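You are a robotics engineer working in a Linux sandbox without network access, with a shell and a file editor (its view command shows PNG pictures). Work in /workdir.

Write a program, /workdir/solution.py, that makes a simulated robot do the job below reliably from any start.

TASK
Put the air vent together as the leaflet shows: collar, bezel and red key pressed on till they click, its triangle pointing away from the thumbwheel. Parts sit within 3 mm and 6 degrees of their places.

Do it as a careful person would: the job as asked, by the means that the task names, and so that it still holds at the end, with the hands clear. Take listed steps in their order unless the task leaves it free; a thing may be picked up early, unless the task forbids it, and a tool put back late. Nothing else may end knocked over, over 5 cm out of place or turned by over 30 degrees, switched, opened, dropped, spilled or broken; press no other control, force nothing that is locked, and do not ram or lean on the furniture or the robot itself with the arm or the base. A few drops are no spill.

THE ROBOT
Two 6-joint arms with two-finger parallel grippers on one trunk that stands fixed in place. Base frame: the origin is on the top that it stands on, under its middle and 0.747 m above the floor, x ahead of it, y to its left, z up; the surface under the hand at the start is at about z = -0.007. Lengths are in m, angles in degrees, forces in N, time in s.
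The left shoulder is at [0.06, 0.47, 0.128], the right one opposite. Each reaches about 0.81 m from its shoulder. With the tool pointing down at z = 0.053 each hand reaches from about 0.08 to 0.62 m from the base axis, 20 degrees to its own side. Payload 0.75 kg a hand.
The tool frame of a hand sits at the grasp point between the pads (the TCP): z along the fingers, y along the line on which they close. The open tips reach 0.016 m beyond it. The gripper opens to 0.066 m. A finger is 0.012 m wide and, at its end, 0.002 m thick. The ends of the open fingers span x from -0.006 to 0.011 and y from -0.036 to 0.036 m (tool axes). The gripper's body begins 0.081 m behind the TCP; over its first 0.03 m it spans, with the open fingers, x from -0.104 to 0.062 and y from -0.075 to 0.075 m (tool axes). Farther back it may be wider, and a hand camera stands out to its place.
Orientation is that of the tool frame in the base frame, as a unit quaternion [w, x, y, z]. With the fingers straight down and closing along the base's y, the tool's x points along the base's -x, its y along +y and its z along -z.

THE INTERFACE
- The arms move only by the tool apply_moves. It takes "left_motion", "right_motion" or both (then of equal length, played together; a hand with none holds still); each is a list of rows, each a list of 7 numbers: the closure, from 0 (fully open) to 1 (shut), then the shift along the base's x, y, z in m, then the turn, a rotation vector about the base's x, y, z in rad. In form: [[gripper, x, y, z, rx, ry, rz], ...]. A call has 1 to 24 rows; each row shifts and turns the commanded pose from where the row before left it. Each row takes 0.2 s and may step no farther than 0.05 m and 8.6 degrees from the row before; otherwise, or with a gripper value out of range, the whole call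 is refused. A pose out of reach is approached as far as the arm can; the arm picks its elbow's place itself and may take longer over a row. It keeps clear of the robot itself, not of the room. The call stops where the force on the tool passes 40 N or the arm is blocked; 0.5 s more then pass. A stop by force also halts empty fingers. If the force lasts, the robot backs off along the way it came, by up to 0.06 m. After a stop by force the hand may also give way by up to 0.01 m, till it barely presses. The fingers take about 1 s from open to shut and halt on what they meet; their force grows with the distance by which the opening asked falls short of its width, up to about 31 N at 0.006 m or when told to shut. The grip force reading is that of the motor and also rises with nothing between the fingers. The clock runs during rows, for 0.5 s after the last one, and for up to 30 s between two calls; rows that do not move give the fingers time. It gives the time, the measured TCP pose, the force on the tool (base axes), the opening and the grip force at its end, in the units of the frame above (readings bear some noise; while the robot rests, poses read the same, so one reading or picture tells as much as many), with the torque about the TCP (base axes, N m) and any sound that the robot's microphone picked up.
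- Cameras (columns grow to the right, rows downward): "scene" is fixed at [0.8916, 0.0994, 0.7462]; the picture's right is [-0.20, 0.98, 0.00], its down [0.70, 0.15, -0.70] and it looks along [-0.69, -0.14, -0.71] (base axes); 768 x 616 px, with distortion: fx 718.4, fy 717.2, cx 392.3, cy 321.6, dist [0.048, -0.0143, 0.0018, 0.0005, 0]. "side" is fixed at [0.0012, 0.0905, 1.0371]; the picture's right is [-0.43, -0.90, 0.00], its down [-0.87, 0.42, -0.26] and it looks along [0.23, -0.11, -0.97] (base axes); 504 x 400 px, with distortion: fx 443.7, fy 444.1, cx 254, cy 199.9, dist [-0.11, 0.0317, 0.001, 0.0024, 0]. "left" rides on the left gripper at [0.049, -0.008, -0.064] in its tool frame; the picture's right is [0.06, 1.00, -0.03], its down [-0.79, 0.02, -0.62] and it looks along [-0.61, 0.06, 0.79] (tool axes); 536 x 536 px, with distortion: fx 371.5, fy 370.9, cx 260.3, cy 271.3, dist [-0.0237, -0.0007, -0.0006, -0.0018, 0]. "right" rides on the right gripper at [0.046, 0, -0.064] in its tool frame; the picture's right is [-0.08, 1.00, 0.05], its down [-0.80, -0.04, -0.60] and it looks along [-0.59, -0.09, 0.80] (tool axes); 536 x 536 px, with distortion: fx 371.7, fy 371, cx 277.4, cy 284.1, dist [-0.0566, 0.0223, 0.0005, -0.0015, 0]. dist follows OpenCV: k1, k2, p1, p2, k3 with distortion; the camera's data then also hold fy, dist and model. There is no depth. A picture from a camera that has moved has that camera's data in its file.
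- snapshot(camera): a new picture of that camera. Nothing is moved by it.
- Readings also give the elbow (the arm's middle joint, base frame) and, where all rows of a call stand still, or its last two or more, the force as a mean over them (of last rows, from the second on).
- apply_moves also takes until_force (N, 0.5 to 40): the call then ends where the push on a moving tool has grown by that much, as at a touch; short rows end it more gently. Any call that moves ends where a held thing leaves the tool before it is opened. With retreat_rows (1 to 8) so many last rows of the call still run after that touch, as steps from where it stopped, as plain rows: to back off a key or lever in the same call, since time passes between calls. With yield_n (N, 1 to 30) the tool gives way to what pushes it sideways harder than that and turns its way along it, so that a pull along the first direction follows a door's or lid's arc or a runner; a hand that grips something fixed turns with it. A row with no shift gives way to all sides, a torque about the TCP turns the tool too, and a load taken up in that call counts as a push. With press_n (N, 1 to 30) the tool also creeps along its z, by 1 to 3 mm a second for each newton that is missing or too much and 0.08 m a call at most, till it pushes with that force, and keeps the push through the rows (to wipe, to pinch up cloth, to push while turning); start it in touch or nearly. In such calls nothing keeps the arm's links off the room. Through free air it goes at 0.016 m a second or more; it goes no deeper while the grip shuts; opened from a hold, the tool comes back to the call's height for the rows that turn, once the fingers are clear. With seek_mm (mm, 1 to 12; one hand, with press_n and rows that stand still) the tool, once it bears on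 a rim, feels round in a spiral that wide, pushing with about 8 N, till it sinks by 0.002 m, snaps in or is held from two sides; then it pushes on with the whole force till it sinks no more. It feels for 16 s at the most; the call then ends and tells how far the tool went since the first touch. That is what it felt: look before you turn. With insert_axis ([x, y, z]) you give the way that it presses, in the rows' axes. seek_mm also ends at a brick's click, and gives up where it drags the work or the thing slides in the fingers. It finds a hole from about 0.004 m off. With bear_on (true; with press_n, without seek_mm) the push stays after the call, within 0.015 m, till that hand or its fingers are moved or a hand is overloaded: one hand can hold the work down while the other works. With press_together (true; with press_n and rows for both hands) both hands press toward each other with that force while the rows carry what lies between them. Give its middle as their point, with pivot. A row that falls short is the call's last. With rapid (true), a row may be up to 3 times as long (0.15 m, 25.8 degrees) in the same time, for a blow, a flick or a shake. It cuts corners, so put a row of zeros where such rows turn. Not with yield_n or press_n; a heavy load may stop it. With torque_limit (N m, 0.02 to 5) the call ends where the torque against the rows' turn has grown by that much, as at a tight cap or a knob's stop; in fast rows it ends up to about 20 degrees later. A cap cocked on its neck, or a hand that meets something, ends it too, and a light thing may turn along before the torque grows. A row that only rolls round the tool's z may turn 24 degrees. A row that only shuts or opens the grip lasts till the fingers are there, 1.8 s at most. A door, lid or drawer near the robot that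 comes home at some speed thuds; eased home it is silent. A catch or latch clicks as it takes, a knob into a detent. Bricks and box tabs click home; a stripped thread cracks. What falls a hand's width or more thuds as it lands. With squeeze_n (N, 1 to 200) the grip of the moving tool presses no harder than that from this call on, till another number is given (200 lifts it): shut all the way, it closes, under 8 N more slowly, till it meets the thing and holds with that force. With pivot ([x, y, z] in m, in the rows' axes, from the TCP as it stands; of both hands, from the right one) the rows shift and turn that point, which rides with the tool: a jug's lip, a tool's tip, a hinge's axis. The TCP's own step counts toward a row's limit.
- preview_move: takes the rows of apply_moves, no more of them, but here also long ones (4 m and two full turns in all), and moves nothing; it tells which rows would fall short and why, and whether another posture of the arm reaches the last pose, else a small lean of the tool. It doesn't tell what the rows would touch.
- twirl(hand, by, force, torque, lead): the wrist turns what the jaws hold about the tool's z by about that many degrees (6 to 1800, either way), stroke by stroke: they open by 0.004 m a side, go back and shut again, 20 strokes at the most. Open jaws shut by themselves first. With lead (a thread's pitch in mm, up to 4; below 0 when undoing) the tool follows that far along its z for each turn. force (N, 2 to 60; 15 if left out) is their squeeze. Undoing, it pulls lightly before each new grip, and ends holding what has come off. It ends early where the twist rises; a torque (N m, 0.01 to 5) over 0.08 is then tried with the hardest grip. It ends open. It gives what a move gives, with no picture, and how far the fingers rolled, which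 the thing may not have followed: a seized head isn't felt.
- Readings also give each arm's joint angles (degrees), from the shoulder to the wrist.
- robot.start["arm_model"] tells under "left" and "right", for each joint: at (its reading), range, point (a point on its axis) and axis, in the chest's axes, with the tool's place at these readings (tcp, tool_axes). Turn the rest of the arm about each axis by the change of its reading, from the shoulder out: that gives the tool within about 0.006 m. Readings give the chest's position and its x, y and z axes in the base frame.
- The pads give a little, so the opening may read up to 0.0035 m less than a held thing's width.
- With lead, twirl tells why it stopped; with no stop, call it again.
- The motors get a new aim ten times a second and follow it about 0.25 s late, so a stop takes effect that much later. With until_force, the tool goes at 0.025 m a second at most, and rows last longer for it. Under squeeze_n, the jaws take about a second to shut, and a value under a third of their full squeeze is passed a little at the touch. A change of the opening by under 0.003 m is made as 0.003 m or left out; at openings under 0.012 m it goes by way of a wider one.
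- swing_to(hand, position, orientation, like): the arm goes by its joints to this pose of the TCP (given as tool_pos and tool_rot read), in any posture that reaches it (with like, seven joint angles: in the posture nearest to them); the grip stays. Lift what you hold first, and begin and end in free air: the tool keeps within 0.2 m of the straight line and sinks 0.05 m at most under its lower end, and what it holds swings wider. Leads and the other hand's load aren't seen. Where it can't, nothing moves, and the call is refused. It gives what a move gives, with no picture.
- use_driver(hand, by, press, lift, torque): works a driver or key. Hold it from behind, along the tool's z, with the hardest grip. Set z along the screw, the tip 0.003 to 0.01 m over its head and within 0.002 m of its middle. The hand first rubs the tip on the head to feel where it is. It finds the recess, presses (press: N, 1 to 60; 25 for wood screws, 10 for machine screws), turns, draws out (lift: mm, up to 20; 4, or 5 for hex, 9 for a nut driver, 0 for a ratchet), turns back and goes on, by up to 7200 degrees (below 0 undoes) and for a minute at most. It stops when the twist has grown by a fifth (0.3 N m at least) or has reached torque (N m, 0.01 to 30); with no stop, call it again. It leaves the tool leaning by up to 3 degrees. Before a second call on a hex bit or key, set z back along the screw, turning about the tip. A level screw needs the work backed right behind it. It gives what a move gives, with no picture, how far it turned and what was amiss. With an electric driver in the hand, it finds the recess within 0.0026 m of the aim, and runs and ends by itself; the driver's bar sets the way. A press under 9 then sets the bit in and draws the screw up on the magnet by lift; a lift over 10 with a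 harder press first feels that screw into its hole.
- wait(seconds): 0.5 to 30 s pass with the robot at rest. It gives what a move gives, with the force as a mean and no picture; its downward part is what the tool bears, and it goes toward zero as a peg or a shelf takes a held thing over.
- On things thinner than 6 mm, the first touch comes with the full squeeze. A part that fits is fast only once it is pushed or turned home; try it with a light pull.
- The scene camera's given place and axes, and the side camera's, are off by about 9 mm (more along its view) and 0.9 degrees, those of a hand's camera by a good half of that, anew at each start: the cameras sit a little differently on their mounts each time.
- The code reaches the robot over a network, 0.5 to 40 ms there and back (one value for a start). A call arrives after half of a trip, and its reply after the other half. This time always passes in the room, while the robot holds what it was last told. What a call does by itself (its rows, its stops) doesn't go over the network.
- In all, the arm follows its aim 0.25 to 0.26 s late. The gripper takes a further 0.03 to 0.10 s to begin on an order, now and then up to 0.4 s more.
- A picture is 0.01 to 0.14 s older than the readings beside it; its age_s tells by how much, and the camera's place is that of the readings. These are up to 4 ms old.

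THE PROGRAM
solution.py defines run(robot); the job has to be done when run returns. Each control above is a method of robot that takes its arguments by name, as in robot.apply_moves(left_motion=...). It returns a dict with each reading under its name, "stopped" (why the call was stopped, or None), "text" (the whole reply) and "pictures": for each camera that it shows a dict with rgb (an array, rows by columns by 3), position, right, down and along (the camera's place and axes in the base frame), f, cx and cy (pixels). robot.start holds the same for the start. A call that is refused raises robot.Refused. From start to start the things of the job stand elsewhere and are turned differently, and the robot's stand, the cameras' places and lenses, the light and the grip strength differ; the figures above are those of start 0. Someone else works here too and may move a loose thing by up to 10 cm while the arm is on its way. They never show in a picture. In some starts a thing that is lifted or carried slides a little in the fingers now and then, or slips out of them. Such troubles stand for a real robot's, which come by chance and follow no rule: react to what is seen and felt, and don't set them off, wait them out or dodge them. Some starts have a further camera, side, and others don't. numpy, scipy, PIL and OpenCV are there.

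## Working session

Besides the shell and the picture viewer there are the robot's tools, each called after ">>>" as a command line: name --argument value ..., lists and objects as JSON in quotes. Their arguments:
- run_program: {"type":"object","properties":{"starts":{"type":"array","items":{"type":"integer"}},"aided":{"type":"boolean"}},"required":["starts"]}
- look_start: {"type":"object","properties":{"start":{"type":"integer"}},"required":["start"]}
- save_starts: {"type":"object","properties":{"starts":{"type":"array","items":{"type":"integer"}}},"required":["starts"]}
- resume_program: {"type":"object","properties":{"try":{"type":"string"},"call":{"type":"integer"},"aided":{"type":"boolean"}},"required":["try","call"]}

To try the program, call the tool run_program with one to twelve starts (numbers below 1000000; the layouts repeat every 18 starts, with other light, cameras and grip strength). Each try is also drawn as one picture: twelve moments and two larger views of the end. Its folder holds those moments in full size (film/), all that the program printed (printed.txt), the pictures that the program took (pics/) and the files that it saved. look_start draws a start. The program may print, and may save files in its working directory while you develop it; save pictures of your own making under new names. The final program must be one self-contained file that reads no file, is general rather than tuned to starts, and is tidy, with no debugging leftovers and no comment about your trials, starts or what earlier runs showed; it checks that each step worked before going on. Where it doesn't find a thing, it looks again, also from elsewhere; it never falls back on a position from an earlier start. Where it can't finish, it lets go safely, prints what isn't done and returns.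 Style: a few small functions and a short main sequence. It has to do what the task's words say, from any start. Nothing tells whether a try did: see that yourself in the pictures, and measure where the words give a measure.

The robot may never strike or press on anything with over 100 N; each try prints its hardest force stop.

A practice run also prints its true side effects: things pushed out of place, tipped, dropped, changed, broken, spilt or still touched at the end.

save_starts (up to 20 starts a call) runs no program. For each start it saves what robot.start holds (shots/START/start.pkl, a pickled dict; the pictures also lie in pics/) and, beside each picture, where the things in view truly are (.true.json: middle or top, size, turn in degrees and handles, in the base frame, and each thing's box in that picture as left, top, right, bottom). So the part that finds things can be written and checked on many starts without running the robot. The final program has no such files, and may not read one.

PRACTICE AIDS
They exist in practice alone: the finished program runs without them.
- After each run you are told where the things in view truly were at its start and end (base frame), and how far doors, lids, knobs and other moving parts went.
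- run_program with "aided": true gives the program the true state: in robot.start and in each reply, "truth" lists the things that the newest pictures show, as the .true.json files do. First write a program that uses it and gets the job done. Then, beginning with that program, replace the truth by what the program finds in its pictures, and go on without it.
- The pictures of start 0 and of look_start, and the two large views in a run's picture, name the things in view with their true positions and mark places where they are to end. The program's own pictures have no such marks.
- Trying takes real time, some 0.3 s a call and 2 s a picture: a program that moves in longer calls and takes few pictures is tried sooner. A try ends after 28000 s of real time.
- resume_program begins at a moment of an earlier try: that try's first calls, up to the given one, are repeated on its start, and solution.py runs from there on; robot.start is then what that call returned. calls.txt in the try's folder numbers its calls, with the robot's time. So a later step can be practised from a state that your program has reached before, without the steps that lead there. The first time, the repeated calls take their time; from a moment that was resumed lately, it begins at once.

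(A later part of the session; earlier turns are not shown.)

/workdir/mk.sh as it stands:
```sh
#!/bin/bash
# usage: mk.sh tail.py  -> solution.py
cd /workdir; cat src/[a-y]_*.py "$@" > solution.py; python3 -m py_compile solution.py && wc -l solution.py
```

>>> resume_program --try "048_start422" --call 603 --aided true

```text
start 422: the program ran to its end; ended at 712 s after 65 calls; force stops 0; side effects: none; picture: runs/051_start422/film.png
truly, at the start (base frame, m): short vane middle [0.218, 0.329, 0.014], turned -159.0 degrees; short vane middle [0.23, 0.298, 0.014], turned -159.0 degrees; short vane middle [0.242, 0.267, 0.014], turned 22.0 degrees; short vane middle [0.254, 0.237, 0.014], turned -159.0 degrees; short vane middle [0.266, 0.206, 0.014], turned -159.0 degrees; long slat middle [0.193, -0.274, 0.014], turned 90.0 degrees; tabbed slat middle [0.162, -0.274, 0.017], turned 90.0 degrees; long slat middle [0.255, -0.274, 0.014], turned 90.0 degrees; long slat middle [0.224, -0.274, 0.014], turned 90.0 degrees; thumbwheel middle [0.137, -0.149, 0.009], turned 84.0 degrees; vent collar middle [0.375, 0.276, 0.01], turned -85.0 degrees; vent bezel middle [0.422, -0.418, 0.001], turned 160.0 degrees; hazard key middle [0.39, 0.037, -0.002], turned -12.0 degrees; vent housing middle [0.25, -0.019, 0.019], turned -83.0 degrees; wheel stand middle [0.42, -0.053, 0.006], turned -103.0 degrees; leaflet middle [0.584, -0.005, 0.124], turned -82.0 degrees
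truly, at the end (base frame, m): short vane middle [0.251, -0.029, 0.03], turned 8.0 degrees; short vane middle [0.248, -0.003, 0.03], turned -173.0 degrees; short vane middle [0.241, 0.051, 0.03], turned 8.0 degrees; long slat middle [0.257, -0.002, 0.063], turned -82.0 degrees; tabbed slat middle [0.239, -0.005, 0.066], turned 97.0 degrees; long slat middle [0.275, 0.0, 0.063], turned -83.0 degrees; long slat middle [0.22, -0.007, 0.063], turned 97.0 degrees; thumbwheel middle [0.137, -0.149, 0.009], turned 84.0 degrees; vent collar middle [0.25, -0.02, 0.051], turned -83.0 degrees; vent bezel middle [0.422, -0.418, 0.001], turned 160.0 degrees; hazard key middle [0.39, 0.037, -0.002], turned -12.0 degrees; vane stand middle [0.243, 0.267, 0.006], turned 22.0 degrees; slat stand middle [0.206, -0.275, 0.006], turned -90.0 degrees; vent housing middle [0.25, -0.02, 0.019], turned -83.0 degrees; cleaner bottle middle [0.617, -0.493, 0.094], turned -40.0 degrees; detailing brush middle [0.564, 0.493, 0.002], turned -65.0 degrees
slat 581 R:0.3 p1.9 i0.8
668 74 s 156 MB
```

>>> resume_program --try "048_start422" --call 603 --aided true

```text
start 422: the program ran to its end; ended at 732 s after 94 calls; force stops 0; side effects: none; picture: runs/052_start422/film.png
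truly, at the start (base frame, m): short vane middle [0.218, 0.329, 0.014], turned -159.0 degrees; short vane middle [0.23, 0.298, 0.014], turned -159.0 degrees; short vane middle [0.242, 0.267, 0.014], turned 22.0 degrees; short vane middle [0.254, 0.237, 0.014], turned -159.0 degrees; short vane middle [0.266, 0.206, 0.014], turned -159.0 degrees; long slat middle [0.193, -0.274, 0.014], turned 90.0 degrees; tabbed slat middle [0.162, -0.274, 0.017], turned 90.0 degrees; long slat middle [0.255, -0.274, 0.014], turned 90.0 degrees; long slat middle [0.224, -0.274, 0.014], turned 90.0 degrees; thumbwheel middle [0.137, -0.149, 0.009], turned 84.0 degrees; vent collar middle [0.375, 0.276, 0.01], turned -85.0 degrees; vent bezel middle [0.422, -0.418, 0.001], turned 160.0 degrees; hazard key middle [0.39, 0.037, -0.002], turned -12.0 degrees; vent housing middle [0.25, -0.019, 0.019], turned -83.0 degrees; wheel stand middle [0.42, -0.053, 0.006], turned -103.0 degrees; leaflet middle [0.584, -0.005, 0.124], turned -82.0 degrees
truly, at the end (base frame, m): short vane middle [0.251, -0.028, 0.03], turned 8.0 degrees; short vane middle [0.247, -0.002, 0.03], turned -173.0 degrees; short vane middle [0.24, 0.052, 0.03], turned 8.0 degrees; long slat middle [0.257, -0.001, 0.063], turned -83.0 degrees; tabbed slat middle [0.239, -0.003, 0.066], turned 97.0 degrees; long slat middle [0.275, 0.003, 0.063], turned -82.0 degrees; long slat middle [0.22, -0.006, 0.063], turned 97.0 degrees; thumbwheel middle [0.137, -0.149, 0.009], turned 84.0 degrees; vent collar middle [0.25, -0.019, 0.051], turned -83.0 degrees; vent bezel middle [0.422, -0.418, 0.001], turned 160.0 degrees; hazard key middle [0.39, 0.037, -0.002], turned -12.0 degrees; vane stand middle [0.243, 0.267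, 0.006], turned 22.0 degrees; slat stand middle [0.206, -0.275, 0.006], turned -90.0 degrees; vent housing middle [0.25, -0.019, 0.019], turned -83.0 degrees; cleaner bottle middle [0.617, -0.493, 0.094], turned -40.0 degrees; detailing brush middle [0.564, 0.493, 0.002], turned -65.0 degrees
slat 581 R:0.3 p5.6 p1.6 i0.3
697 95 s 156 MB
```

```bash
cd /workdir && ./mk.sh && awk 'length>120' solution.py; cp solution.py old/solution_053.py; python3 - <<'E'
import itertools
L=[l.split() for l in open('runs/046_start422/calls.txt') if l[0].isdigit()]
print([round(float(b[1])-float(a[1]),1) for a,b in zip(L,L[1:]) if b[3]=='swing_to'])
print(' '.join('%s%d%s'%(k[:2].replace('ap','m').replace('sn','p'),len(g),'@'+g[0][0] if len(g)>9 else '') for k,g in ((k,list(g)) for k,g in itertools.groupby(L[56:],key=lambda l:l[3]))))
E
```

```text
1437 solution.py
[0.7, 0.7, 0.7, 0.7, 0.7, 0.7, 0.7, 0.7, 0.7, 0.7, 0.7, 0.7, 0.7, 0.7, 0.7, 0.7, 0.8, 0.7, 0.7, 0.7, 0.8, 0.7]
p2 m1 p1 m1 p1 m18@63 p3 m16@84 p3 m6 p3 m1 sw1 m1 p1 m1 p1 m15@118 p3 m14@136 p3 m5 p3 m1 sw1 m1 p1 m1 p1 m13@167 p3 m20@183 p3 m5 p3 m1 sw1 m1 p1 m1 p1 m16@220 p3 m17@239 p3 m5 p3 pr2 m1 sw1 m1 p1 m1 p1 m18@275 p3 m14@296 p3 m5 p3 m1 sw1 m2 p1 m1 p1 m18@328 p3 m16@349 p3 m5 p3 m1 sw1 m1 sw1 m22@380 pr1 m2 sw1 m2 p1 m1 p1 m16@411 p3 m25@430 p3 m4 p6 pr2 m1 sw1 m1 p1 m1 p1 m13@476 p3 m21@492 p3 m5 p6 m1 sw1 m1 p1 m1 p1 m14@533 p3 m18@550 p3 m5 p6 m1 sw1 m1 p1 m1 p1 m13@588 p3 m19@604 p3 m5 p6 m1 sw1 m1 p1 m1 p1 m15@643 p3 m12@661 p3 m5 p6 m1 sw1 m1 p1 m1 p1 m16@693 p3 m28@712 p3 m23@743 p3 m4 p3 m1 sw1 m1 sw1 m22@780 p3 m2 sw1 m2 p1 m1 p1 m18@813 p3 m10@834 p3 m5 p3 m1 sw1 m1 sw1 m10@859 p3 m13@872 sw1
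```

>>> run_program --starts '[433,434,435,436,437,438]'

```text
start 433: the program ran to its end; ended at 1041 s after 882 calls; force stops 0; side effects: none; picture: runs/053_start433/film.png
truly, at the start (base frame, m): short vane middle [0.035, 0.251, 0.013], turned 170.0 degrees; short vane middle [0.029, 0.219, 0.013], turned 170.0 degrees; short vane middle [0.024, 0.187, 0.013], turned 170.0 degrees; short vane middle [0.018, 0.155, 0.013], turned 170.0 degrees; short vane middle [0.013, 0.123, 0.013], turned 170.0 degrees; long slat middle [0.27, -0.266, 0.013], turned 129.0 degrees; tabbed slat middle [0.222, -0.304, 0.016], turned 129.0 degrees; long slat middle [0.198, -0.323, 0.013], turned 129.0 degrees; long slat middle [0.246, -0.285, 0.013], turned 129.0 degrees; thumbwheel middle [0.06, -0.072, 0.008], turned -3.0 degrees; vent collar middle [0.194, 0.245, 0.009], turned -73.0 degrees; vent bezel middle [0.449, -0.265, 0.0], turned -178.0 degrees; hazard key middle [0.275, 0.025, -0.003], turned -82.0 degrees; leaflet middle [0.478, 0.089, 0.123], turned -76.0 degrees; wheel stand middle [0.313, -0.073, 0.005], turned -96.0 degrees; vent housing middle [0.156, -0.005, 0.017], turned -76.0 degrees
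truly, at the end (base frame, m): short vane middle [0.165, -0.039, 0.029], turned -166.0 degrees; short vane middle [0.158, -0.013, 0.029], turned 14.0 degrees; short vane middle [0.152, 0.013, 0.029], turned 13.0 degrees; short vane middle [0.146, 0.038, 0.029], turned 14.0 degrees; short vane middle [0.139, 0.064, 0.029], turned 14.0 degrees; long slat middle [0.125, 0.006, 0.061], turned 104.0 degrees; tabbed slat middle [0.143, 0.01, 0.064], turned 104.0 degrees; long slat middle [0.178, 0.018, 0.061], turned -77.0 degrees; long slat middle [0.161, 0.014, 0.061], turned 104.0 degrees; thumbwheel middle [0.16, -0.081, 0.064], turned -76.0 degrees; vent collar middle [0.155, -0.004, 0.049], turned -76.0 degrees; vent bezel middle [0.155, -0.004, 0.072], turned -76.0 degrees; hazard key middle [0.195, -0.071, 0.083], turned -76.0 degrees; slat stand middle [0.232, -0.296, 0.005], turned -51.0 degrees; detailing brush middle [0.425, 0.447, 0.001], turned -81.0 degrees; wheel stand middle [0.313, -0.073, 0.005], turned -96.0 degrees

start 434: the program ran to its end; ended at 951 s after 884 calls; force stops 0; side effects: none; picture: runs/053_start434/film.png
truly, at the start (base frame, m): short vane middle [0.249, 0.249, 0.016], turned 136.0 degrees; short vane middle [0.226, 0.226, 0.016], turned 136.0 degrees; short vane middle [0.203, 0.202, 0.016], turned 136.0 degrees; short vane middle [0.181, 0.179, 0.016], turned 136.0 degrees; short vane middle [0.158, 0.155, 0.016], turned 136.0 degrees; long slat middle [0.26, -0.362, 0.016], turned -113.0 degrees; tabbed slat middle [0.204, -0.339, 0.019], turned -113.0 degrees; long slat middle [0.175, -0.327, 0.016], turned 67.0 degrees; long slat middle [0.232, -0.351, 0.016], turned 67.0 degrees; thumbwheel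 middle [0.08, -0.183, 0.012], turned 102.0 degrees; vent collar middle [0.425, 0.129, 0.013], turned -96.0 degrees; vent bezel middle [0.403, -0.315, 0.004], turned 94.0 degrees; hazard key middle [0.387, -0.064, 0.001], turned 10.0 degrees; vent housing middle [0.259, -0.055, 0.021], turned -94.0 degrees; cleaner bottle middle [0.6, -0.62, 0.092], turned -99.0 degrees; vane stand middle [0.203, 0.202, 0.008], turned -44.0 degrees
truly, at the end (base frame, m): short vane middle [0.256, -0.089, 0.032], turned 176.0 degrees; short vane middle [0.258, -0.063, 0.032], turned -4.0 degrees; short vane middle [0.26, -0.037, 0.032], turned -4.0 degrees; short vane middle [0.262, -0.011, 0.032], turned 176.0 degrees; short vane middle [0.264, 0.016, 0.032], turned 176.0 degrees; long slat middle [0.269, -0.038, 0.064], turned -94.0 degrees; tabbed slat middle [0.25, -0.037, 0.067], turned -94.0 degrees; long slat middle [0.287, -0.039, 0.064], turned 86.0 degrees; long slat middle [0.232, -0.035, 0.064], turned 86.0 degrees; thumbwheel middle [0.239, -0.128, 0.067], turned -94.0 degrees; vent collar middle [0.258, -0.054, 0.052], turned -94.0 degrees; vent bezel middle [0.258, -0.054, 0.075], turned -94.0 degrees; hazard key middle [0.275, -0.13, 0.087], turned -94.0 degrees; slat stand middle [0.218, -0.343, 0.008], turned -113.0 degrees; vane stand middle [0.204, 0.203, 0.008], turned -44.0 degrees; wheel stand middle [0.384, -0.145, 0.008], turned -59.0 degrees

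start 435: the program ran to its end; ended at 952 s after 876 calls; force stops 0; side effects: none; picture: runs/053_start435/film.png
truly, at the start (base frame, m): short vane middle [0.044, 0.276, 0.017], turned -124.0 degrees; short vane middle [0.072, 0.257, 0.017], turned -124.0 degrees; short vane middle [0.101, 0.238, 0.017], turned -124.0 degrees; short vane middle [0.129, 0.219, 0.017], turned -124.0 degrees; short vane middle [0.157, 0.2, 0.017], turned -123.0 degrees; long slat middle [0.169, -0.242, 0.017], turned 118.0 degrees; tabbed slat middle [0.197, -0.227, 0.02], turned 118.0 degrees; long slat middle [0.141, -0.257, 0.017], turned 118.0 degrees; long slat middle [0.226, -0.212, 0.017], turned 117.0 degrees; thumbwheel middle [0.355, -0.105, 0.012], turned 81.0 degrees; vent collar middle [0.352, 0.306, 0.013], turned 98.0 degrees; vent bezel middle [0.381, -0.303, 0.004], turned -76.0 degrees; hazard key middle [0.44, -0.099, 0.001], turned -14.0 degrees; vent housing middle [0.264, 0.018, 0.022], turned -80.0 degrees; wheel stand middle [0.406, 0.015, 0.009], turned -40.0 degrees; slat stand middle [0.183, -0.235, 0.009], turned -62.0 degrees
truly, at the end (base frame, m): short vane middle [0.251, 0.09, 0.034], turned 10.0 degrees; short vane middle [0.256, 0.063, 0.034], turned 10.0 degrees; short vane middle [0.261, 0.036, 0.034], turned -170.0 degrees; short vane middle [0.266, 0.009, 0.034], turned -170.0 degrees; short vane middle [0.269, -0.018, 0.034], turned -170.0 degrees; long slat middle [0.232, 0.03, 0.067], turned 100.0 degrees; tabbed slat middle [0.251, 0.033, 0.07], turned 100.0 degrees; long slat middle [0.27, 0.037, 0.067], turned -80.0 degrees; long slat middle [0.289, 0.041, 0.067], turned 100.0 degrees; thumbwheel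 middle [0.263, -0.061, 0.07], turned -80.0 degrees; vent collar middle [0.263, 0.018, 0.055], turned -80.0 degrees; vent bezel middle [0.263, 0.018, 0.079], turned -80.0 degrees; hazard key middle [0.3, -0.054, 0.091], turned -80.0 degrees; slat stand middle [0.182, -0.235, 0.009], turned -62.0 degrees; vane stand middle [0.1, 0.238, 0.009], turned 56.0 degrees; detailing brush middle [0.521, 0.448, 0.004], turned -66.0 degrees

start 436: the program ran to its end; ended at 887 s after 823 calls; force stops 0; side effects: none; picture: runs/053_start436/film.png
truly, at the start (base frame, m): short vane middle [0.184, -0.369, 0.01], turned 21.0 degrees; short vane middle [0.174, -0.341, 0.01], turned 21.0 degrees; short vane middle [0.163, -0.313, 0.01], turned -159.0 degrees; short vane middle [0.152, -0.285, 0.01], turned 21.0 degrees; short vane middle [0.142, -0.257, 0.01], turned -160.0 degrees; long slat middle [0.132, 0.228, 0.01], turned -87.0 degrees; tabbed slat middle [0.104, 0.227, 0.013], turned 93.0 degrees; long slat middle [0.16, 0.23, 0.01], turned -87.0 degrees; long slat middle [0.076, 0.225, 0.01], turned 93.0 degrees; thumbwheel middle [0.298, -0.016, 0.006], turned -46.0 degrees; vent collar middle [0.334, 0.241, 0.007], turned -102.0 degrees; vent bezel middle [0.372, -0.292, -0.001], turned 0.0 degrees; hazard key middle [0.06, -0.148, -0.004], turned 133.0 degrees; detailing brush middle [0.532, 0.398, 0.0], turned -94.0 degrees; cleaner bottle middle [0.507, -0.52, 0.083], turned -64.0 degrees; vane stand middle [0.163, -0.313, 0.003], turned -159.0 degrees
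truly, at the end (base frame, m): short vane middle [0.209, 0.021, 0.025], turned 180.0 degrees; short vane middle [0.209, -0.003, 0.025], turned 180.0 degrees; short vane middle [0.208, -0.027, 0.025], turned 180.0 degrees; short vane middle [0.208, -0.051, 0.025], turned 0.0 degrees; short vane middle [0.208, -0.075, 0.025], turned 179.0 degrees; long slat middle [0.233, -0.028, 0.054], turned -91.0 degrees; tabbed slat middle [0.2, -0.027, 0.057], turned 89.0 degrees; long slat middle [0.217, -0.027, 0.054], turned -91.0 degrees; long slat middle [0.183, -0.027, 0.054], turned 89.0 degrees; thumbwheel middle [0.194, -0.111, 0.057], turned -91.0 degrees; vent collar middle [0.208, -0.043, 0.044], turned -91.0 degrees; vent bezel middle [0.208, -0.043, 0.065], turned -91.0 degrees; hazard key middle [0.228, -0.111, 0.075], turned -90.0 degrees; vane stand middle [0.165, -0.315, 0.003], turned -160.0 degrees; cleaner bottle middle [0.507, -0.52, 0.083], turned -64.0 degrees; slat stand middle [0.116, 0.227, 0.003], turned 92.0 degrees

start 437: the program ran to its end; ended at 990 s after 1220 calls; force stops 0; side effects: none; picture: runs/053_start437/film.png
truly, at the start (base frame, m): short vane middle [0.159, -0.212, 0.012], turned 165.0 degrees; short vane middle [0.15, -0.243, 0.012], turned 165.0 degrees; short vane middle [0.142, -0.274, 0.012], turned 165.0 degrees; short vane middle [0.134, -0.304, 0.012], turned 165.0 degrees; short vane middle [0.125, -0.335, 0.012], turned 165.0 degrees; long slat middle [0.134, 0.224, 0.012], turned 92.0 degrees; tabbed slat middle [0.163, 0.225, 0.015], turned -88.0 degrees; long slat middle [0.104, 0.223, 0.012], turned 92.0 degrees; long slat middle [0.193, 0.225, 0.012], turned -88.0 degrees; thumbwheel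 middle [0.137, -0.075, 0.008], turned 92.0 degrees; vent collar middle [0.401, 0.222, 0.009], turned -89.0 degrees; vent bezel middle [0.371, -0.31, 0.0], turned -81.0 degrees; hazard key middle [0.151, 0.064, -0.003], turned -91.0 degrees; vent housing middle [0.252, -0.039, 0.017], turned -94.0 degrees; wheel stand middle [0.397, -0.052, 0.005], turned -144.0 degrees; leaflet middle [0.574, -0.093, 0.124], turned -91.0 degrees
truly, at the end (base frame, m): long slat middle [0.226, -0.021, 0.059], turned 86.0 degrees; tabbed slat middle [0.244, -0.022, 0.062], turned -94.0 degrees; long slat middle [0.261, -0.023, 0.059], turned 86.0 degrees; long slat middle [0.279, -0.025, 0.059], turned -94.0 degrees; thumbwheel middle [0.233, -0.111, 0.062], turned 87.0 degrees; vent collar middle [0.251, -0.039, 0.048], turned -94.0 degrees; vent bezel middle [0.251, -0.039, 0.07], turned -94.0 degrees; hazard key middle [0.268, -0.113, 0.081], turned -94.0 degrees; vane stand middle [0.142, -0.274, 0.005], turned -15.0 degrees; slat stand middle [0.149, 0.224, 0.005], turned -88.0 degrees; vent housing middle [0.251, -0.039, 0.017], turned -94.0 degrees; detailing brush middle [0.582, 0.402, 0.0], turned -36.0 degrees; cleaner bottle middle [0.614, -0.54, 0.088], turned -94.0 degrees

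start 438: the program ran to its end; ended at 1223 s after 1143 calls; force stops 0; side effects: none; picture: runs/053_start438/film.png
truly, at the start (base frame, m): short vane middle [0.315, 0.244, 0.011], turned 178.0 degrees; short vane middle [0.313, 0.212, 0.011], turned 178.0 degrees; short vane middle [0.312, 0.181, 0.011], turned 178.0 degrees; short vane middle [0.311, 0.149, 0.011], turned 178.0 degrees; short vane middle [0.31, 0.117, 0.011], turned 178.0 degrees; long slat middle [0.278, -0.373, 0.011], turned -95.0 degrees; tabbed slat middle [0.189, -0.365, 0.014], turned 85.0 degrees; long slat middle [0.248, -0.37, 0.011], turned 85.0 degrees; long slat middle [0.219, -0.368, 0.011], turned -95.0 degrees; thumbwheel middle [0.444, -0.048, 0.007], turned -70.0 degrees; vent collar middle [0.456, 0.175, 0.008], turned -78.0 degrees; vent bezel middle [0.404, -0.296, 0.0], turned -106.0 degrees; hazard key middle [0.082, 0.121, -0.003], turned -32.0 degrees; vent housing middle [0.3, -0.069, 0.016], turned -92.0 degrees; vane stand middle [0.312, 0.181, 0.004], turned -2.0 degrees; wheel stand middle [0.419, -0.11, 0.004], turned -104.0 degrees
truly, at the end (base frame, m): short vane middle [0.304, -0.002, 0.027], turned 177.0 degrees; short vane middle [0.303, -0.027, 0.027], turned 177.0 degrees; short vane middle [0.302, -0.053, 0.027], turned 177.0 degrees; short vane middle [0.3, -0.078, 0.027], turned 177.0 degrees; short vane middle [0.299, -0.104, 0.027], turned -3.0 degrees; long slat middle [0.31, -0.054, 0.058], turned 87.0 degrees; tabbed slat middle [0.292, -0.052, 0.061], turned -93.0 degrees; long slat middle [0.274, -0.052, 0.058], turned 87.0 degrees; long slat middle [0.328, -0.054, 0.058], turned 87.0 degrees; thumbwheel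 middle [0.282, -0.141, 0.061], turned -93.0 degrees; vent collar middle [0.3, -0.069, 0.047], turned -93.0 degrees; vent bezel middle [0.3, -0.069, 0.069], turned -93.0 degrees; hazard key middle [0.318, -0.142, 0.08], turned -93.0 degrees; slat stand middle [0.233, -0.366, 0.004], turned -95.0 degrees; vane stand middle [0.315, 0.176, 0.004], turned -2.0 degrees; vent housing middle [0.3, -0.069, 0.016], turned -93.0 degrees
the key is not where it was; looking again
```

```bash
cd /workdir && cmp solution.py old/solution_053.py && echo same && ls && cat endv.py && cat endh.py
```

```text
same
__pycache__
bias.py
bundle.py
ctl.py
data
dev.py
ed.py
endh.py
endv.py
ev.py
ex
gs.py
heard.py
hl.py
kp.py
ky.py
lg.py
mf.py
mk.sh
mont.py
old
pics
pl.py
res.py
runs
sf.py
shots
sl.py
sl2.py
solution.py
src
start0
t.py
t2.py
t3.py
t_all.py
t_bare.py
t_bz.py
t_cal.py
t_empty.py
t_err.py
t_find.py
t_h.py
t_hook.py
t_k.py
t_k2.py
t_leaf.py
t_leaf2.py
t_loc.py
t_mount.py
t_own.py
t_piv.py
t_plan.py
t_pri.py
t_pri2.py
t_pv.py
t_sel.py
t_sel2.py
t_seq.py
t_sight.py
t_slide.py
t_sw.py
t_sw2.py
t_sw3.py
tr.py
tt.py
v
import sys,glob,os,json,numpy as np,cv2
rows=[]
for d in sorted(glob.glob(f'runs/{sys.argv[1]}*')):
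    f=max(glob.glob(d+'/pics/*_scene.png'),key=lambda p:int(os.path.basename(p).split('_')[0]))
    J=json.load(open(f[:-3]+'json')); im=cv2.imread(f); b,g,r=im.transpose(2,0,1).astype(float)
    def px(p):
        p=np.array([J['right'],J['down'],J['along']])@(np.array(p)-J['position']); return p[:2]/p[2]*J['f']+[J['cx'],J['cy']],J['f']/p[2]
    c0,s=px([.27,-.09,.08]); c1,_=px([.25,-.02,.06])
    m=cv2.GaussianBlur(((r>1.5*g)&(r>1.5*b)&(r>110)).astype(np.float32),(0,0),4)
    Y,X=np.indices(m.shape); m*=np.exp(-((X-c0[0])**2+(Y-c0[1])**2)/2/(0.08*s)**2)
    y,x=np.unravel_index(m.argmax(),m.shape); h=int(.14*s)
    c=cv2.getRectSubPix(im,(2*h,2*h),(float(x+c1[0]-c0[0]),float(y+c1[1]-c0[1])))
    r=cv2.resize((255*(c/255.)**0.8).astype(np.uint8),(400,400),interpolation=cv2.INTER_CUBIC)
    cv2.putText(r,d[-3:],(5,20),0,0.7,(0,255,255),2); rows.append(r)
n=4 if len(rows)>6 else 3
while len(rows)%n: rows.append(rows[0]*0)
cv2.imwrite('v/end.png',np.vstack([np.hstack(rows[i:i+n]) for i in range(0,len(rows),n)]))
import sys,glob,os,numpy as np,cv2
ims=[]
for r in sys.argv[1:]:
    d=glob.glob(f'runs/*_start{r}')[-1]; d=sorted(glob.glob(f'runs/*_start{r}'))[-1]; col=[]
    for s in ('left','right'):
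        f=max(glob.glob(d+f'/pics/*_{s}.png'),key=lambda p:int(os.path.basename(p).split('_')[0]))
        im=(255*(cv2.resize(cv2.imread(f),(536,536))/255.)**0.6).astype(np.uint8); cv2.putText(im,r+s,(5,20),0,0.7,(0,255,255),2); col.append(im)
    ims.append(np.vstack(col))
cv2.imwrite('v/end.png',np.hstack(ims))
```

>>> run_program --starts '[439,440,441,442,443,444]'

```text
start 439: the program ran to its end; ended at 1065 s after 1012 calls; force stops 0; side effects: none; picture: runs/054_start439/film.png
truly, at the start (base frame, m): short vane middle [0.252, -0.205, 0.015], turned -167.0 degrees; short vane middle [0.259, -0.235, 0.015], turned -167.0 degrees; short vane middle [0.266, -0.266, 0.015], turned -167.0 degrees; short vane middle [0.273, -0.297, 0.015], turned -167.0 degrees; short vane middle [0.281, -0.327, 0.015], turned -167.0 degrees; long slat middle [0.08, 0.291, 0.015], turned 152.0 degrees; tabbed slat middle [0.052, 0.239, 0.018], turned 152.0 degrees; long slat middle [0.038, 0.213, 0.015], turned 152.0 degrees; long slat middle [0.066, 0.265, 0.015], turned 152.0 degrees; thumbwheel middle [0.153, 0.07, 0.01], turned -124.0 degrees; vent collar middle [0.339, 0.235, 0.011], turned -66.0 degrees; vent bezel middle [0.552, -0.217, 0.003], turned 4.0 degrees; hazard key middle [0.091, 0.025, 0.0], turned -72.0 degrees; wheel stand middle [0.417, 0.033, 0.007], turned -55.0 degrees; vent housing middle [0.241, 0.033, 0.019], turned -79.0 degrees; vane stand middle [0.266, -0.266, 0.007], turned 13.0 degrees
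truly, at the end (base frame, m): short vane middle [0.228, 0.1, 0.031], turned 11.0 degrees; short vane middle [0.234, 0.075, 0.031], turned 11.0 degrees; short vane middle [0.239, 0.05, 0.031], turned 11.0 degrees; short vane middle [0.243, 0.025, 0.031], turned -169.0 degrees; short vane middle [0.248, 0.0, 0.031], turned -169.0 degrees; long slat middle [0.264, 0.054, 0.061], turned 101.0 degrees; tabbed slat middle [0.23, 0.048, 0.064], turned -79.0 degrees; long slat middle [0.212, 0.044, 0.061], turned -79.0 degrees; long slat middle [0.247, 0.051, 0.061], turned 101.0 degrees; thumbwheel middle [0.242, -0.04, 0.064], turned 101.0 degrees; vent collar middle [0.241, 0.033, 0.05], turned -79.0 degrees; vent bezel middle [0.241, 0.033, 0.072], turned -79.0 degrees; hazard key middle [0.277, -0.033, 0.084], turned -78.0 degrees; vane stand middle [0.266, -0.266, 0.007], turned 14.0 degrees; slat stand middle [0.058, 0.251, 0.007], turned -29.0 degrees; detailing brush middle [0.452, 0.567, 0.004], turned -86.0 degrees

start 440: the program ran to its end; ended at 1004 s after 893 calls; force stops 0; side effects: none; picture: runs/054_start440/film.png
truly, at the start (base frame, m): short vane middle [0.218, 0.329, 0.014], turned -159.0 degrees; short vane middle [0.23, 0.298, 0.014], turned -159.0 degrees; short vane middle [0.242, 0.267, 0.014], turned 22.0 degrees; short vane middle [0.254, 0.237, 0.014], turned -159.0 degrees; short vane middle [0.266, 0.206, 0.014], turned -159.0 degrees; long slat middle [0.193, -0.274, 0.014], turned 90.0 degrees; tabbed slat middle [0.162, -0.274, 0.017], turned 90.0 degrees; long slat middle [0.256, -0.274, 0.014], turned 90.0 degrees; long slat middle [0.224, -0.274, 0.014], turned 90.0 degrees; thumbwheel middle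 [0.137, -0.149, 0.009], turned 84.0 degrees; vent collar middle [0.375, 0.276, 0.01], turned -85.0 degrees; vent bezel middle [0.422, -0.418, 0.001], turned 160.0 degrees; hazard key middle [0.39, 0.037, -0.002], turned -12.0 degrees; vent housing middle [0.25, -0.019, 0.019], turned -83.0 degrees; wheel stand middle [0.42, -0.053, 0.006], turned -103.0 degrees; vane stand middle [0.242, 0.267, 0.006], turned 21.0 degrees
truly, at the end (base frame, m): short vane middle [0.255, -0.055, 0.03], turned -173.0 degrees; long slat middle [0.276, 0.001, 0.063], turned -83.0 degrees; tabbed slat middle [0.239, -0.003, 0.066], turned 97.0 degrees; long slat middle [0.221, -0.005, 0.063], turned -83.0 degrees; long slat middle [0.257, 0.0, 0.063], turned 97.0 degrees; thumbwheel middle [0.245, -0.095, 0.066], turned -83.0 degrees; vent collar middle [0.25, -0.019, 0.051], turned -83.0 degrees; vent bezel middle [0.25, -0.019, 0.074], turned -83.0 degrees; hazard key middle [0.282, -0.091, 0.086], turned -83.0 degrees; vane stand middle [0.241, 0.27, 0.006], turned 22.0 degrees; slat stand middle [0.207, -0.274, 0.006], turned -90.0 degrees; vent housing middle [0.25, -0.019, 0.019], turned -83.0 degrees; cleaner bottle middle [0.617, -0.493, 0.094], turned -40.0 degrees; detailing brush middle [0.564, 0.493, 0.002], turned -65.0 degrees
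the thumbwheel is not where it was; looking again

start 441: the program ran to its end; ended at 1066 s after 892 calls; force stops 2, the hardest at 49 N; side effects: none; picture: runs/054_start441/film.png
truly, at the start (base frame, m): short vane middle [0.076, 0.285, 0.017], turned -171.0 degrees; short vane middle [0.081, 0.253, 0.017], turned -171.0 degrees; short vane middle [0.085, 0.222, 0.017], turned -171.0 degrees; short vane middle [0.09, 0.19, 0.017], turned -171.0 degrees; short vane middle [0.095, 0.158, 0.017], turned -171.0 degrees; long slat middle [0.078, -0.262, 0.017], turned 100.0 degrees; tabbed slat middle [0.107, -0.257, 0.02], turned 100.0 degrees; long slat middle [0.167, -0.246, 0.017], turned 100.0 degrees; long slat middle [0.137, -0.251, 0.017], turned 100.0 degrees; thumbwheel middle [0.324, 0.013, 0.012], turned 154.0 degrees; vent collar middle [0.232, 0.225, 0.013], turned -78.0 degrees; vent bezel middle [0.346, -0.27, 0.005], turned -97.0 degrees; hazard key middle [0.318, 0.129, 0.002], turned 151.0 degrees; vent housing middle [0.195, -0.024, 0.022], turned -82.0 degrees; wheel stand middle [0.391, -0.09, 0.011], turned -113.0 degrees; leaflet middle [0.521, 0.025, 0.128], turned -82.0 degrees
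truly, at the end (base frame, m): short vane middle [0.201, -0.059, 0.033], turned -172.0 degrees; short vane middle [0.197, -0.033, 0.033], turned 8.0 degrees; short vane middle [0.193, -0.007, 0.033], turned 9.0 degrees; short vane middle [0.189, 0.018, 0.033], turned 9.0 degrees; short vane middle [0.185, 0.044, 0.033], turned 8.0 degrees; long slat middle [0.226, -0.387, 0.009], turned 26.0 degrees; tabbed slat middle [0.184, -0.01, 0.067], turned 98.0 degrees; long slat middle [0.167, -0.246, 0.017], turned 100.0 degrees; long slat middle [0.137, -0.251, 0.017], turned 100.0 degrees; thumbwheel middle [0.324, 0.013, 0.012], turned 154.0 degrees; vent collar middle [0.195, -0.024, 0.053], turned -82.0 degrees; vent bezel middle [0.346, -0.27, 0.005], turned -97.0 degrees; hazard key middle [0.318, 0.129, 0.002], turned 151.0 degrees; slat stand middle [0.122, -0.253, 0.009], turned -80.0 degrees; detailing brush middle [0.453, 0.428, 0.007], turned -58.0 degrees; vane stand middle [0.086, 0.221, 0.009], turned 9.0 degrees
the right arm did not get there (out of reach); looking again
the fingers did not close on the slat; looking again
the fingers did not close on the slat; looking again
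the fingers did not close on the slat; looking again
the fingers did not close on the slat; looking again
the fingers did not close on the slat; looking again
the fingers did not close on the slat; looking again
the fingers did not close on the slat; looking again
Stopped: the slat would not go in. Not done: slat, slat, slat, thumbwheel, bezel, key.

start 442: the program ran to its end; ended at 1107 s after 1376 calls; force stops 0; side effects: none; picture: runs/054_start442/film.png
truly, at the start (base frame, m): short vane middle [0.105, 0.297, 0.011], turned -159.0 degrees; short vane middle [0.115, 0.27, 0.011], turned -159.0 degrees; short vane middle [0.126, 0.242, 0.011], turned -159.0 degrees; short vane middle [0.136, 0.214, 0.011], turned -159.0 degrees; short vane middle [0.147, 0.187, 0.011], turned -159.0 degrees; long slat middle [0.273, -0.257, 0.011], turned 92.0 degrees; tabbed slat middle [0.328, -0.255, 0.013], turned 92.0 degrees; long slat middle [0.245, -0.258, 0.011], turned 92.0 degrees; long slat middle [0.3, -0.256, 0.011], turned 92.0 degrees; thumbwheel middle [0.309, 0.013, 0.007], turned -13.0 degrees; vent collar middle [0.392, 0.314, 0.007], turned -122.0 degrees; vent bezel middle [0.484, -0.363, 0.0], turned 166.0 degrees; hazard key middle [0.284, 0.111, -0.003], turned -64.0 degrees; wheel stand middle [0.351, -0.053, 0.004], turned -62.0 degrees; leaflet middle [0.522, -0.051, 0.123], turned -88.0 degrees; vent housing middle [0.22, -0.046, 0.015], turned -87.0 degrees
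truly, at the end (base frame, m): short vane middle [0.218, -0.006, 0.025], turned 4.0 degrees; short vane middle [0.22, -0.03, 0.025], turned -176.0 degrees; short vane middle [0.221, -0.054, 0.025], turned -176.0 degrees; short vane middle [0.222, -0.078, 0.025], turned -176.0 degrees; long slat middle [0.194, -0.032, 0.054], turned 93.0 degrees; tabbed slat middle [0.211, -0.031, 0.057], turned 93.0 degrees; long slat middle [0.228, -0.03, 0.054], turned 93.0 degrees; long slat middle [0.244, -0.029, 0.054], turned 93.0 degrees; thumbwheel middle [0.211, -0.114, 0.057], turned -87.0 degrees; vent collar middle [0.22, -0.046, 0.044], turned -87.0 degrees; vent bezel middle [0.22, -0.046, 0.064], turned -87.0 degrees; hazard key middle [0.244, -0.112, 0.075], turned -87.0 degrees; slat stand middle [0.284, -0.257, 0.004], turned -89.0 degrees; vane stand middle [0.125, 0.244, 0.004], turned 21.0 degrees; vent housing middle [0.22, -0.046, 0.015], turned -86.0 degrees; detailing brush middle [0.547, 0.388, 0.002], turned -34.0 degrees

start 443: the program ran to its end; ended at 1103 s after 1205 calls; force stops 0; side effects: none; picture: runs/054_start443/film.png
truly, at the start (base frame, m): short vane middle [0.097, 0.238, 0.017], turned 177.0 degrees; short vane middle [0.095, 0.203, 0.017], turned 177.0 degrees; short vane middle [0.093, 0.169, 0.017], turned 177.0 degrees; short vane middle [0.092, 0.135, 0.017], turned 177.0 degrees; short vane middle [0.09, 0.1, 0.017], turned 177.0 degrees; long slat middle [0.251, -0.233, 0.017], turned 84.0 degrees; tabbed slat middle [0.187, -0.226, 0.02], turned 84.0 degrees; long slat middle [0.155, -0.223, 0.017], turned 84.0 degrees; long slat middle [0.219, -0.23, 0.017], turned 84.0 degrees; thumbwheel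 middle [0.391, 0.019, 0.012], turned -15.0 degrees; vent collar middle [0.351, 0.382, 0.013], turned -150.0 degrees; vent bezel middle [0.427, -0.25, 0.004], turned -99.0 degrees; hazard key middle [0.386, 0.188, 0.0], turned -146.0 degrees; vent housing middle [0.265, -0.006, 0.021], turned -79.0 degrees; wheel stand middle [0.444, -0.043, 0.009], turned -49.0 degrees; detailing brush middle [0.509, 0.513, 0.005], turned -27.0 degrees
truly, at the end (base frame, m): short vane middle [0.272, -0.042, 0.034], turned 11.0 degrees; short vane middle [0.267, -0.014, 0.034], turned 11.0 degrees; short vane middle [0.261, 0.013, 0.034], turned 11.0 degrees; short vane middle [0.256, 0.04, 0.034], turned 11.0 degrees; long slat middle [0.289, 0.017, 0.067], turned -79.0 degrees; tabbed slat middle [0.251, 0.01, 0.07], turned 101.0 degrees; long slat middle [0.27, 0.014, 0.067], turned 101.0 degrees; long slat middle [0.232, 0.007, 0.067], turned 101.0 degrees; thumbwheel middle [0.265, -0.086, 0.07], turned -79.0 degrees; vent collar middle [0.264, -0.005, 0.055], turned -79.0 degrees; vent bezel middle [0.264, -0.005, 0.079], turned -79.0 degrees; hazard key middle [0.302, -0.078, 0.091], turned -79.0 degrees; slat stand middle [0.202, -0.228, 0.009], turned -97.0 degrees; vane stand middle [0.093, 0.171, 0.009], turned -4.0 degrees; detailing brush middle [0.509, 0.513, 0.005], turned -27.0 degrees; vent housing middle [0.264, -0.005, 0.021], turned -79.0 degrees

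start 444: the program ran to its end; ended at 1196 s after 1493 calls; force stops 0; side effects: none; picture: runs/054_start444/film.png
truly, at the start (base frame, m): short vane middle [0.224, 0.294, 0.011], turned -164.0 degrees; short vane middle [0.232, 0.265, 0.011], turned -164.0 degrees; short vane middle [0.24, 0.237, 0.011], turned -164.0 degrees; short vane middle [0.248, 0.208, 0.011], turned -164.0 degrees; short vane middle [0.256, 0.18, 0.011], turned -164.0 degrees; long slat middle [0.247, -0.247, 0.011], turned 123.0 degrees; tabbed slat middle [0.2, -0.277, 0.014], turned 123.0 degrees; long slat middle [0.177, -0.293, 0.011], turned 123.0 degrees; long slat middle [0.224, -0.262, 0.011], turned 123.0 degrees; thumbwheel middle [0.372, 0.082, 0.007], turned 132.0 degrees; vent collar middle [0.396, 0.252, 0.008], turned 113.0 degrees; vent bezel middle [0.415, -0.375, 0.0], turned 170.0 degrees; hazard key middle [0.119, 0.286, -0.003], turned -16.0 degrees; cleaner bottle middle [0.697, -0.477, 0.091], turned -91.0 degrees; vane stand middle [0.24, 0.237, 0.004], turned 16.0 degrees; slat stand middle [0.212, -0.27, 0.004], turned -57.0 degrees
truly, at the end (base frame, m): long slat middle [0.298, -0.01, 0.054], turned 97.0 degrees; tabbed slat middle [0.265, -0.014, 0.057], turned 97.0 degrees; long slat middle [0.248, -0.016, 0.054], turned 97.0 degrees; long slat middle [0.281, -0.012, 0.054], turned 98.0 degrees; thumbwheel middle [0.271, -0.097, 0.057], turned -83.0 degrees; vent collar middle [0.275, -0.028, 0.044], turned -83.0 degrees; vent bezel middle [0.275, -0.028, 0.065], turned -83.0 degrees; hazard key middle [0.303, -0.092, 0.075], turned -83.0 degrees; slat stand middle [0.211, -0.271, 0.004], turned -57.0 degrees; vane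 stand middle [0.24, 0.237, 0.004], turned 15.0 degrees; wheel stand middle [0.422, -0.12, 0.004], turned -31.0 degrees; vent housing middle [0.275, -0.028, 0.015], turned -83.0 degrees
the thumbwheel is not where it was; looking again
the thumbwheel is not where it was; looking again
```

```bash
cd /workdir && python3 endv.py 053 && cp v/end.png v/end053.png && ls runs | tail -15
```

```text
050_start422
051_start422
052_start422
053_start433
053_start434
053_start435
053_start436
053_start437
053_start438
054_start439
054_start440
054_start441
054_start442
054_start443
054_start444
```

```bash
cd /workdir && ls runs/054_start441 runs/054_start441/film && cat runs/054_start441/printed.txt && grep -n -i -E "stop|refus|force" runs/054_start441/calls.txt | head -30; wc -l runs/054_start441/calls.txt; head -5 runs/054_start441/calls.txt; cat mk.sh; ls src; wc -l src/*
```

```text
runs/054_start441:
calls.txt
film
film.png
pics
printed.txt
solution.py

runs/054_start441/film:
00_0s.png
01_66s.png
02_147s.png
03_187s.png
04_266s.png
05_341s.png
06_443s.png
07_532s.png
08_625s.png
09_710s.png
10_879s.png
11_1066s.png
the right arm did not get there (out of reach); looking again
the fingers did not close on the slat; looking again
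the fingers did not close on the slat; looking again
the fingers did not close on the slat; looking again
the fingers did not close on the slat; looking again
the fingers did not close on the slat; looking again
the fingers did not close on the slat; looking again
the fingers did not close on the slat; looking again
Stopped: the slat would not go in. Not done: slat, slat, slat, thumbwheel, bezel, key.
892 runs/054_start441/calls.txt
1 4.4 s apply_moves
2 5.2 s swing_to
3 8.7 s apply_moves
4 8.7 s snapshot
5 10.3 s apply_moves
#!/bin/bash
# usage: mk.sh tail.py  -> solution.py
cd /workdir; cat src/[a-y]_*.py "$@" > solution.py; python3 -m py_compile solution.py && wc -l solution.py
a_geom.py
b_model.py
b_parts.py
c_vision.py
d_kin.py
e_fingers.py
f_arm.py
g_bench.py
h_find.py
i_work.py
j_handle.py
k_main.py
   74 src/a_geom.py
  101 src/b_model.py
   43 src/b_parts.py
  189 src/c_vision.py
   43 src/d_kin.py
   47 src/e_fingers.py
  126 src/f_arm.py
  164 src/g_bench.py
  169 src/h_find.py
  134 src/i_work.py
  223 src/j_handle.py
  124 src/k_main.py
 1437 total
```

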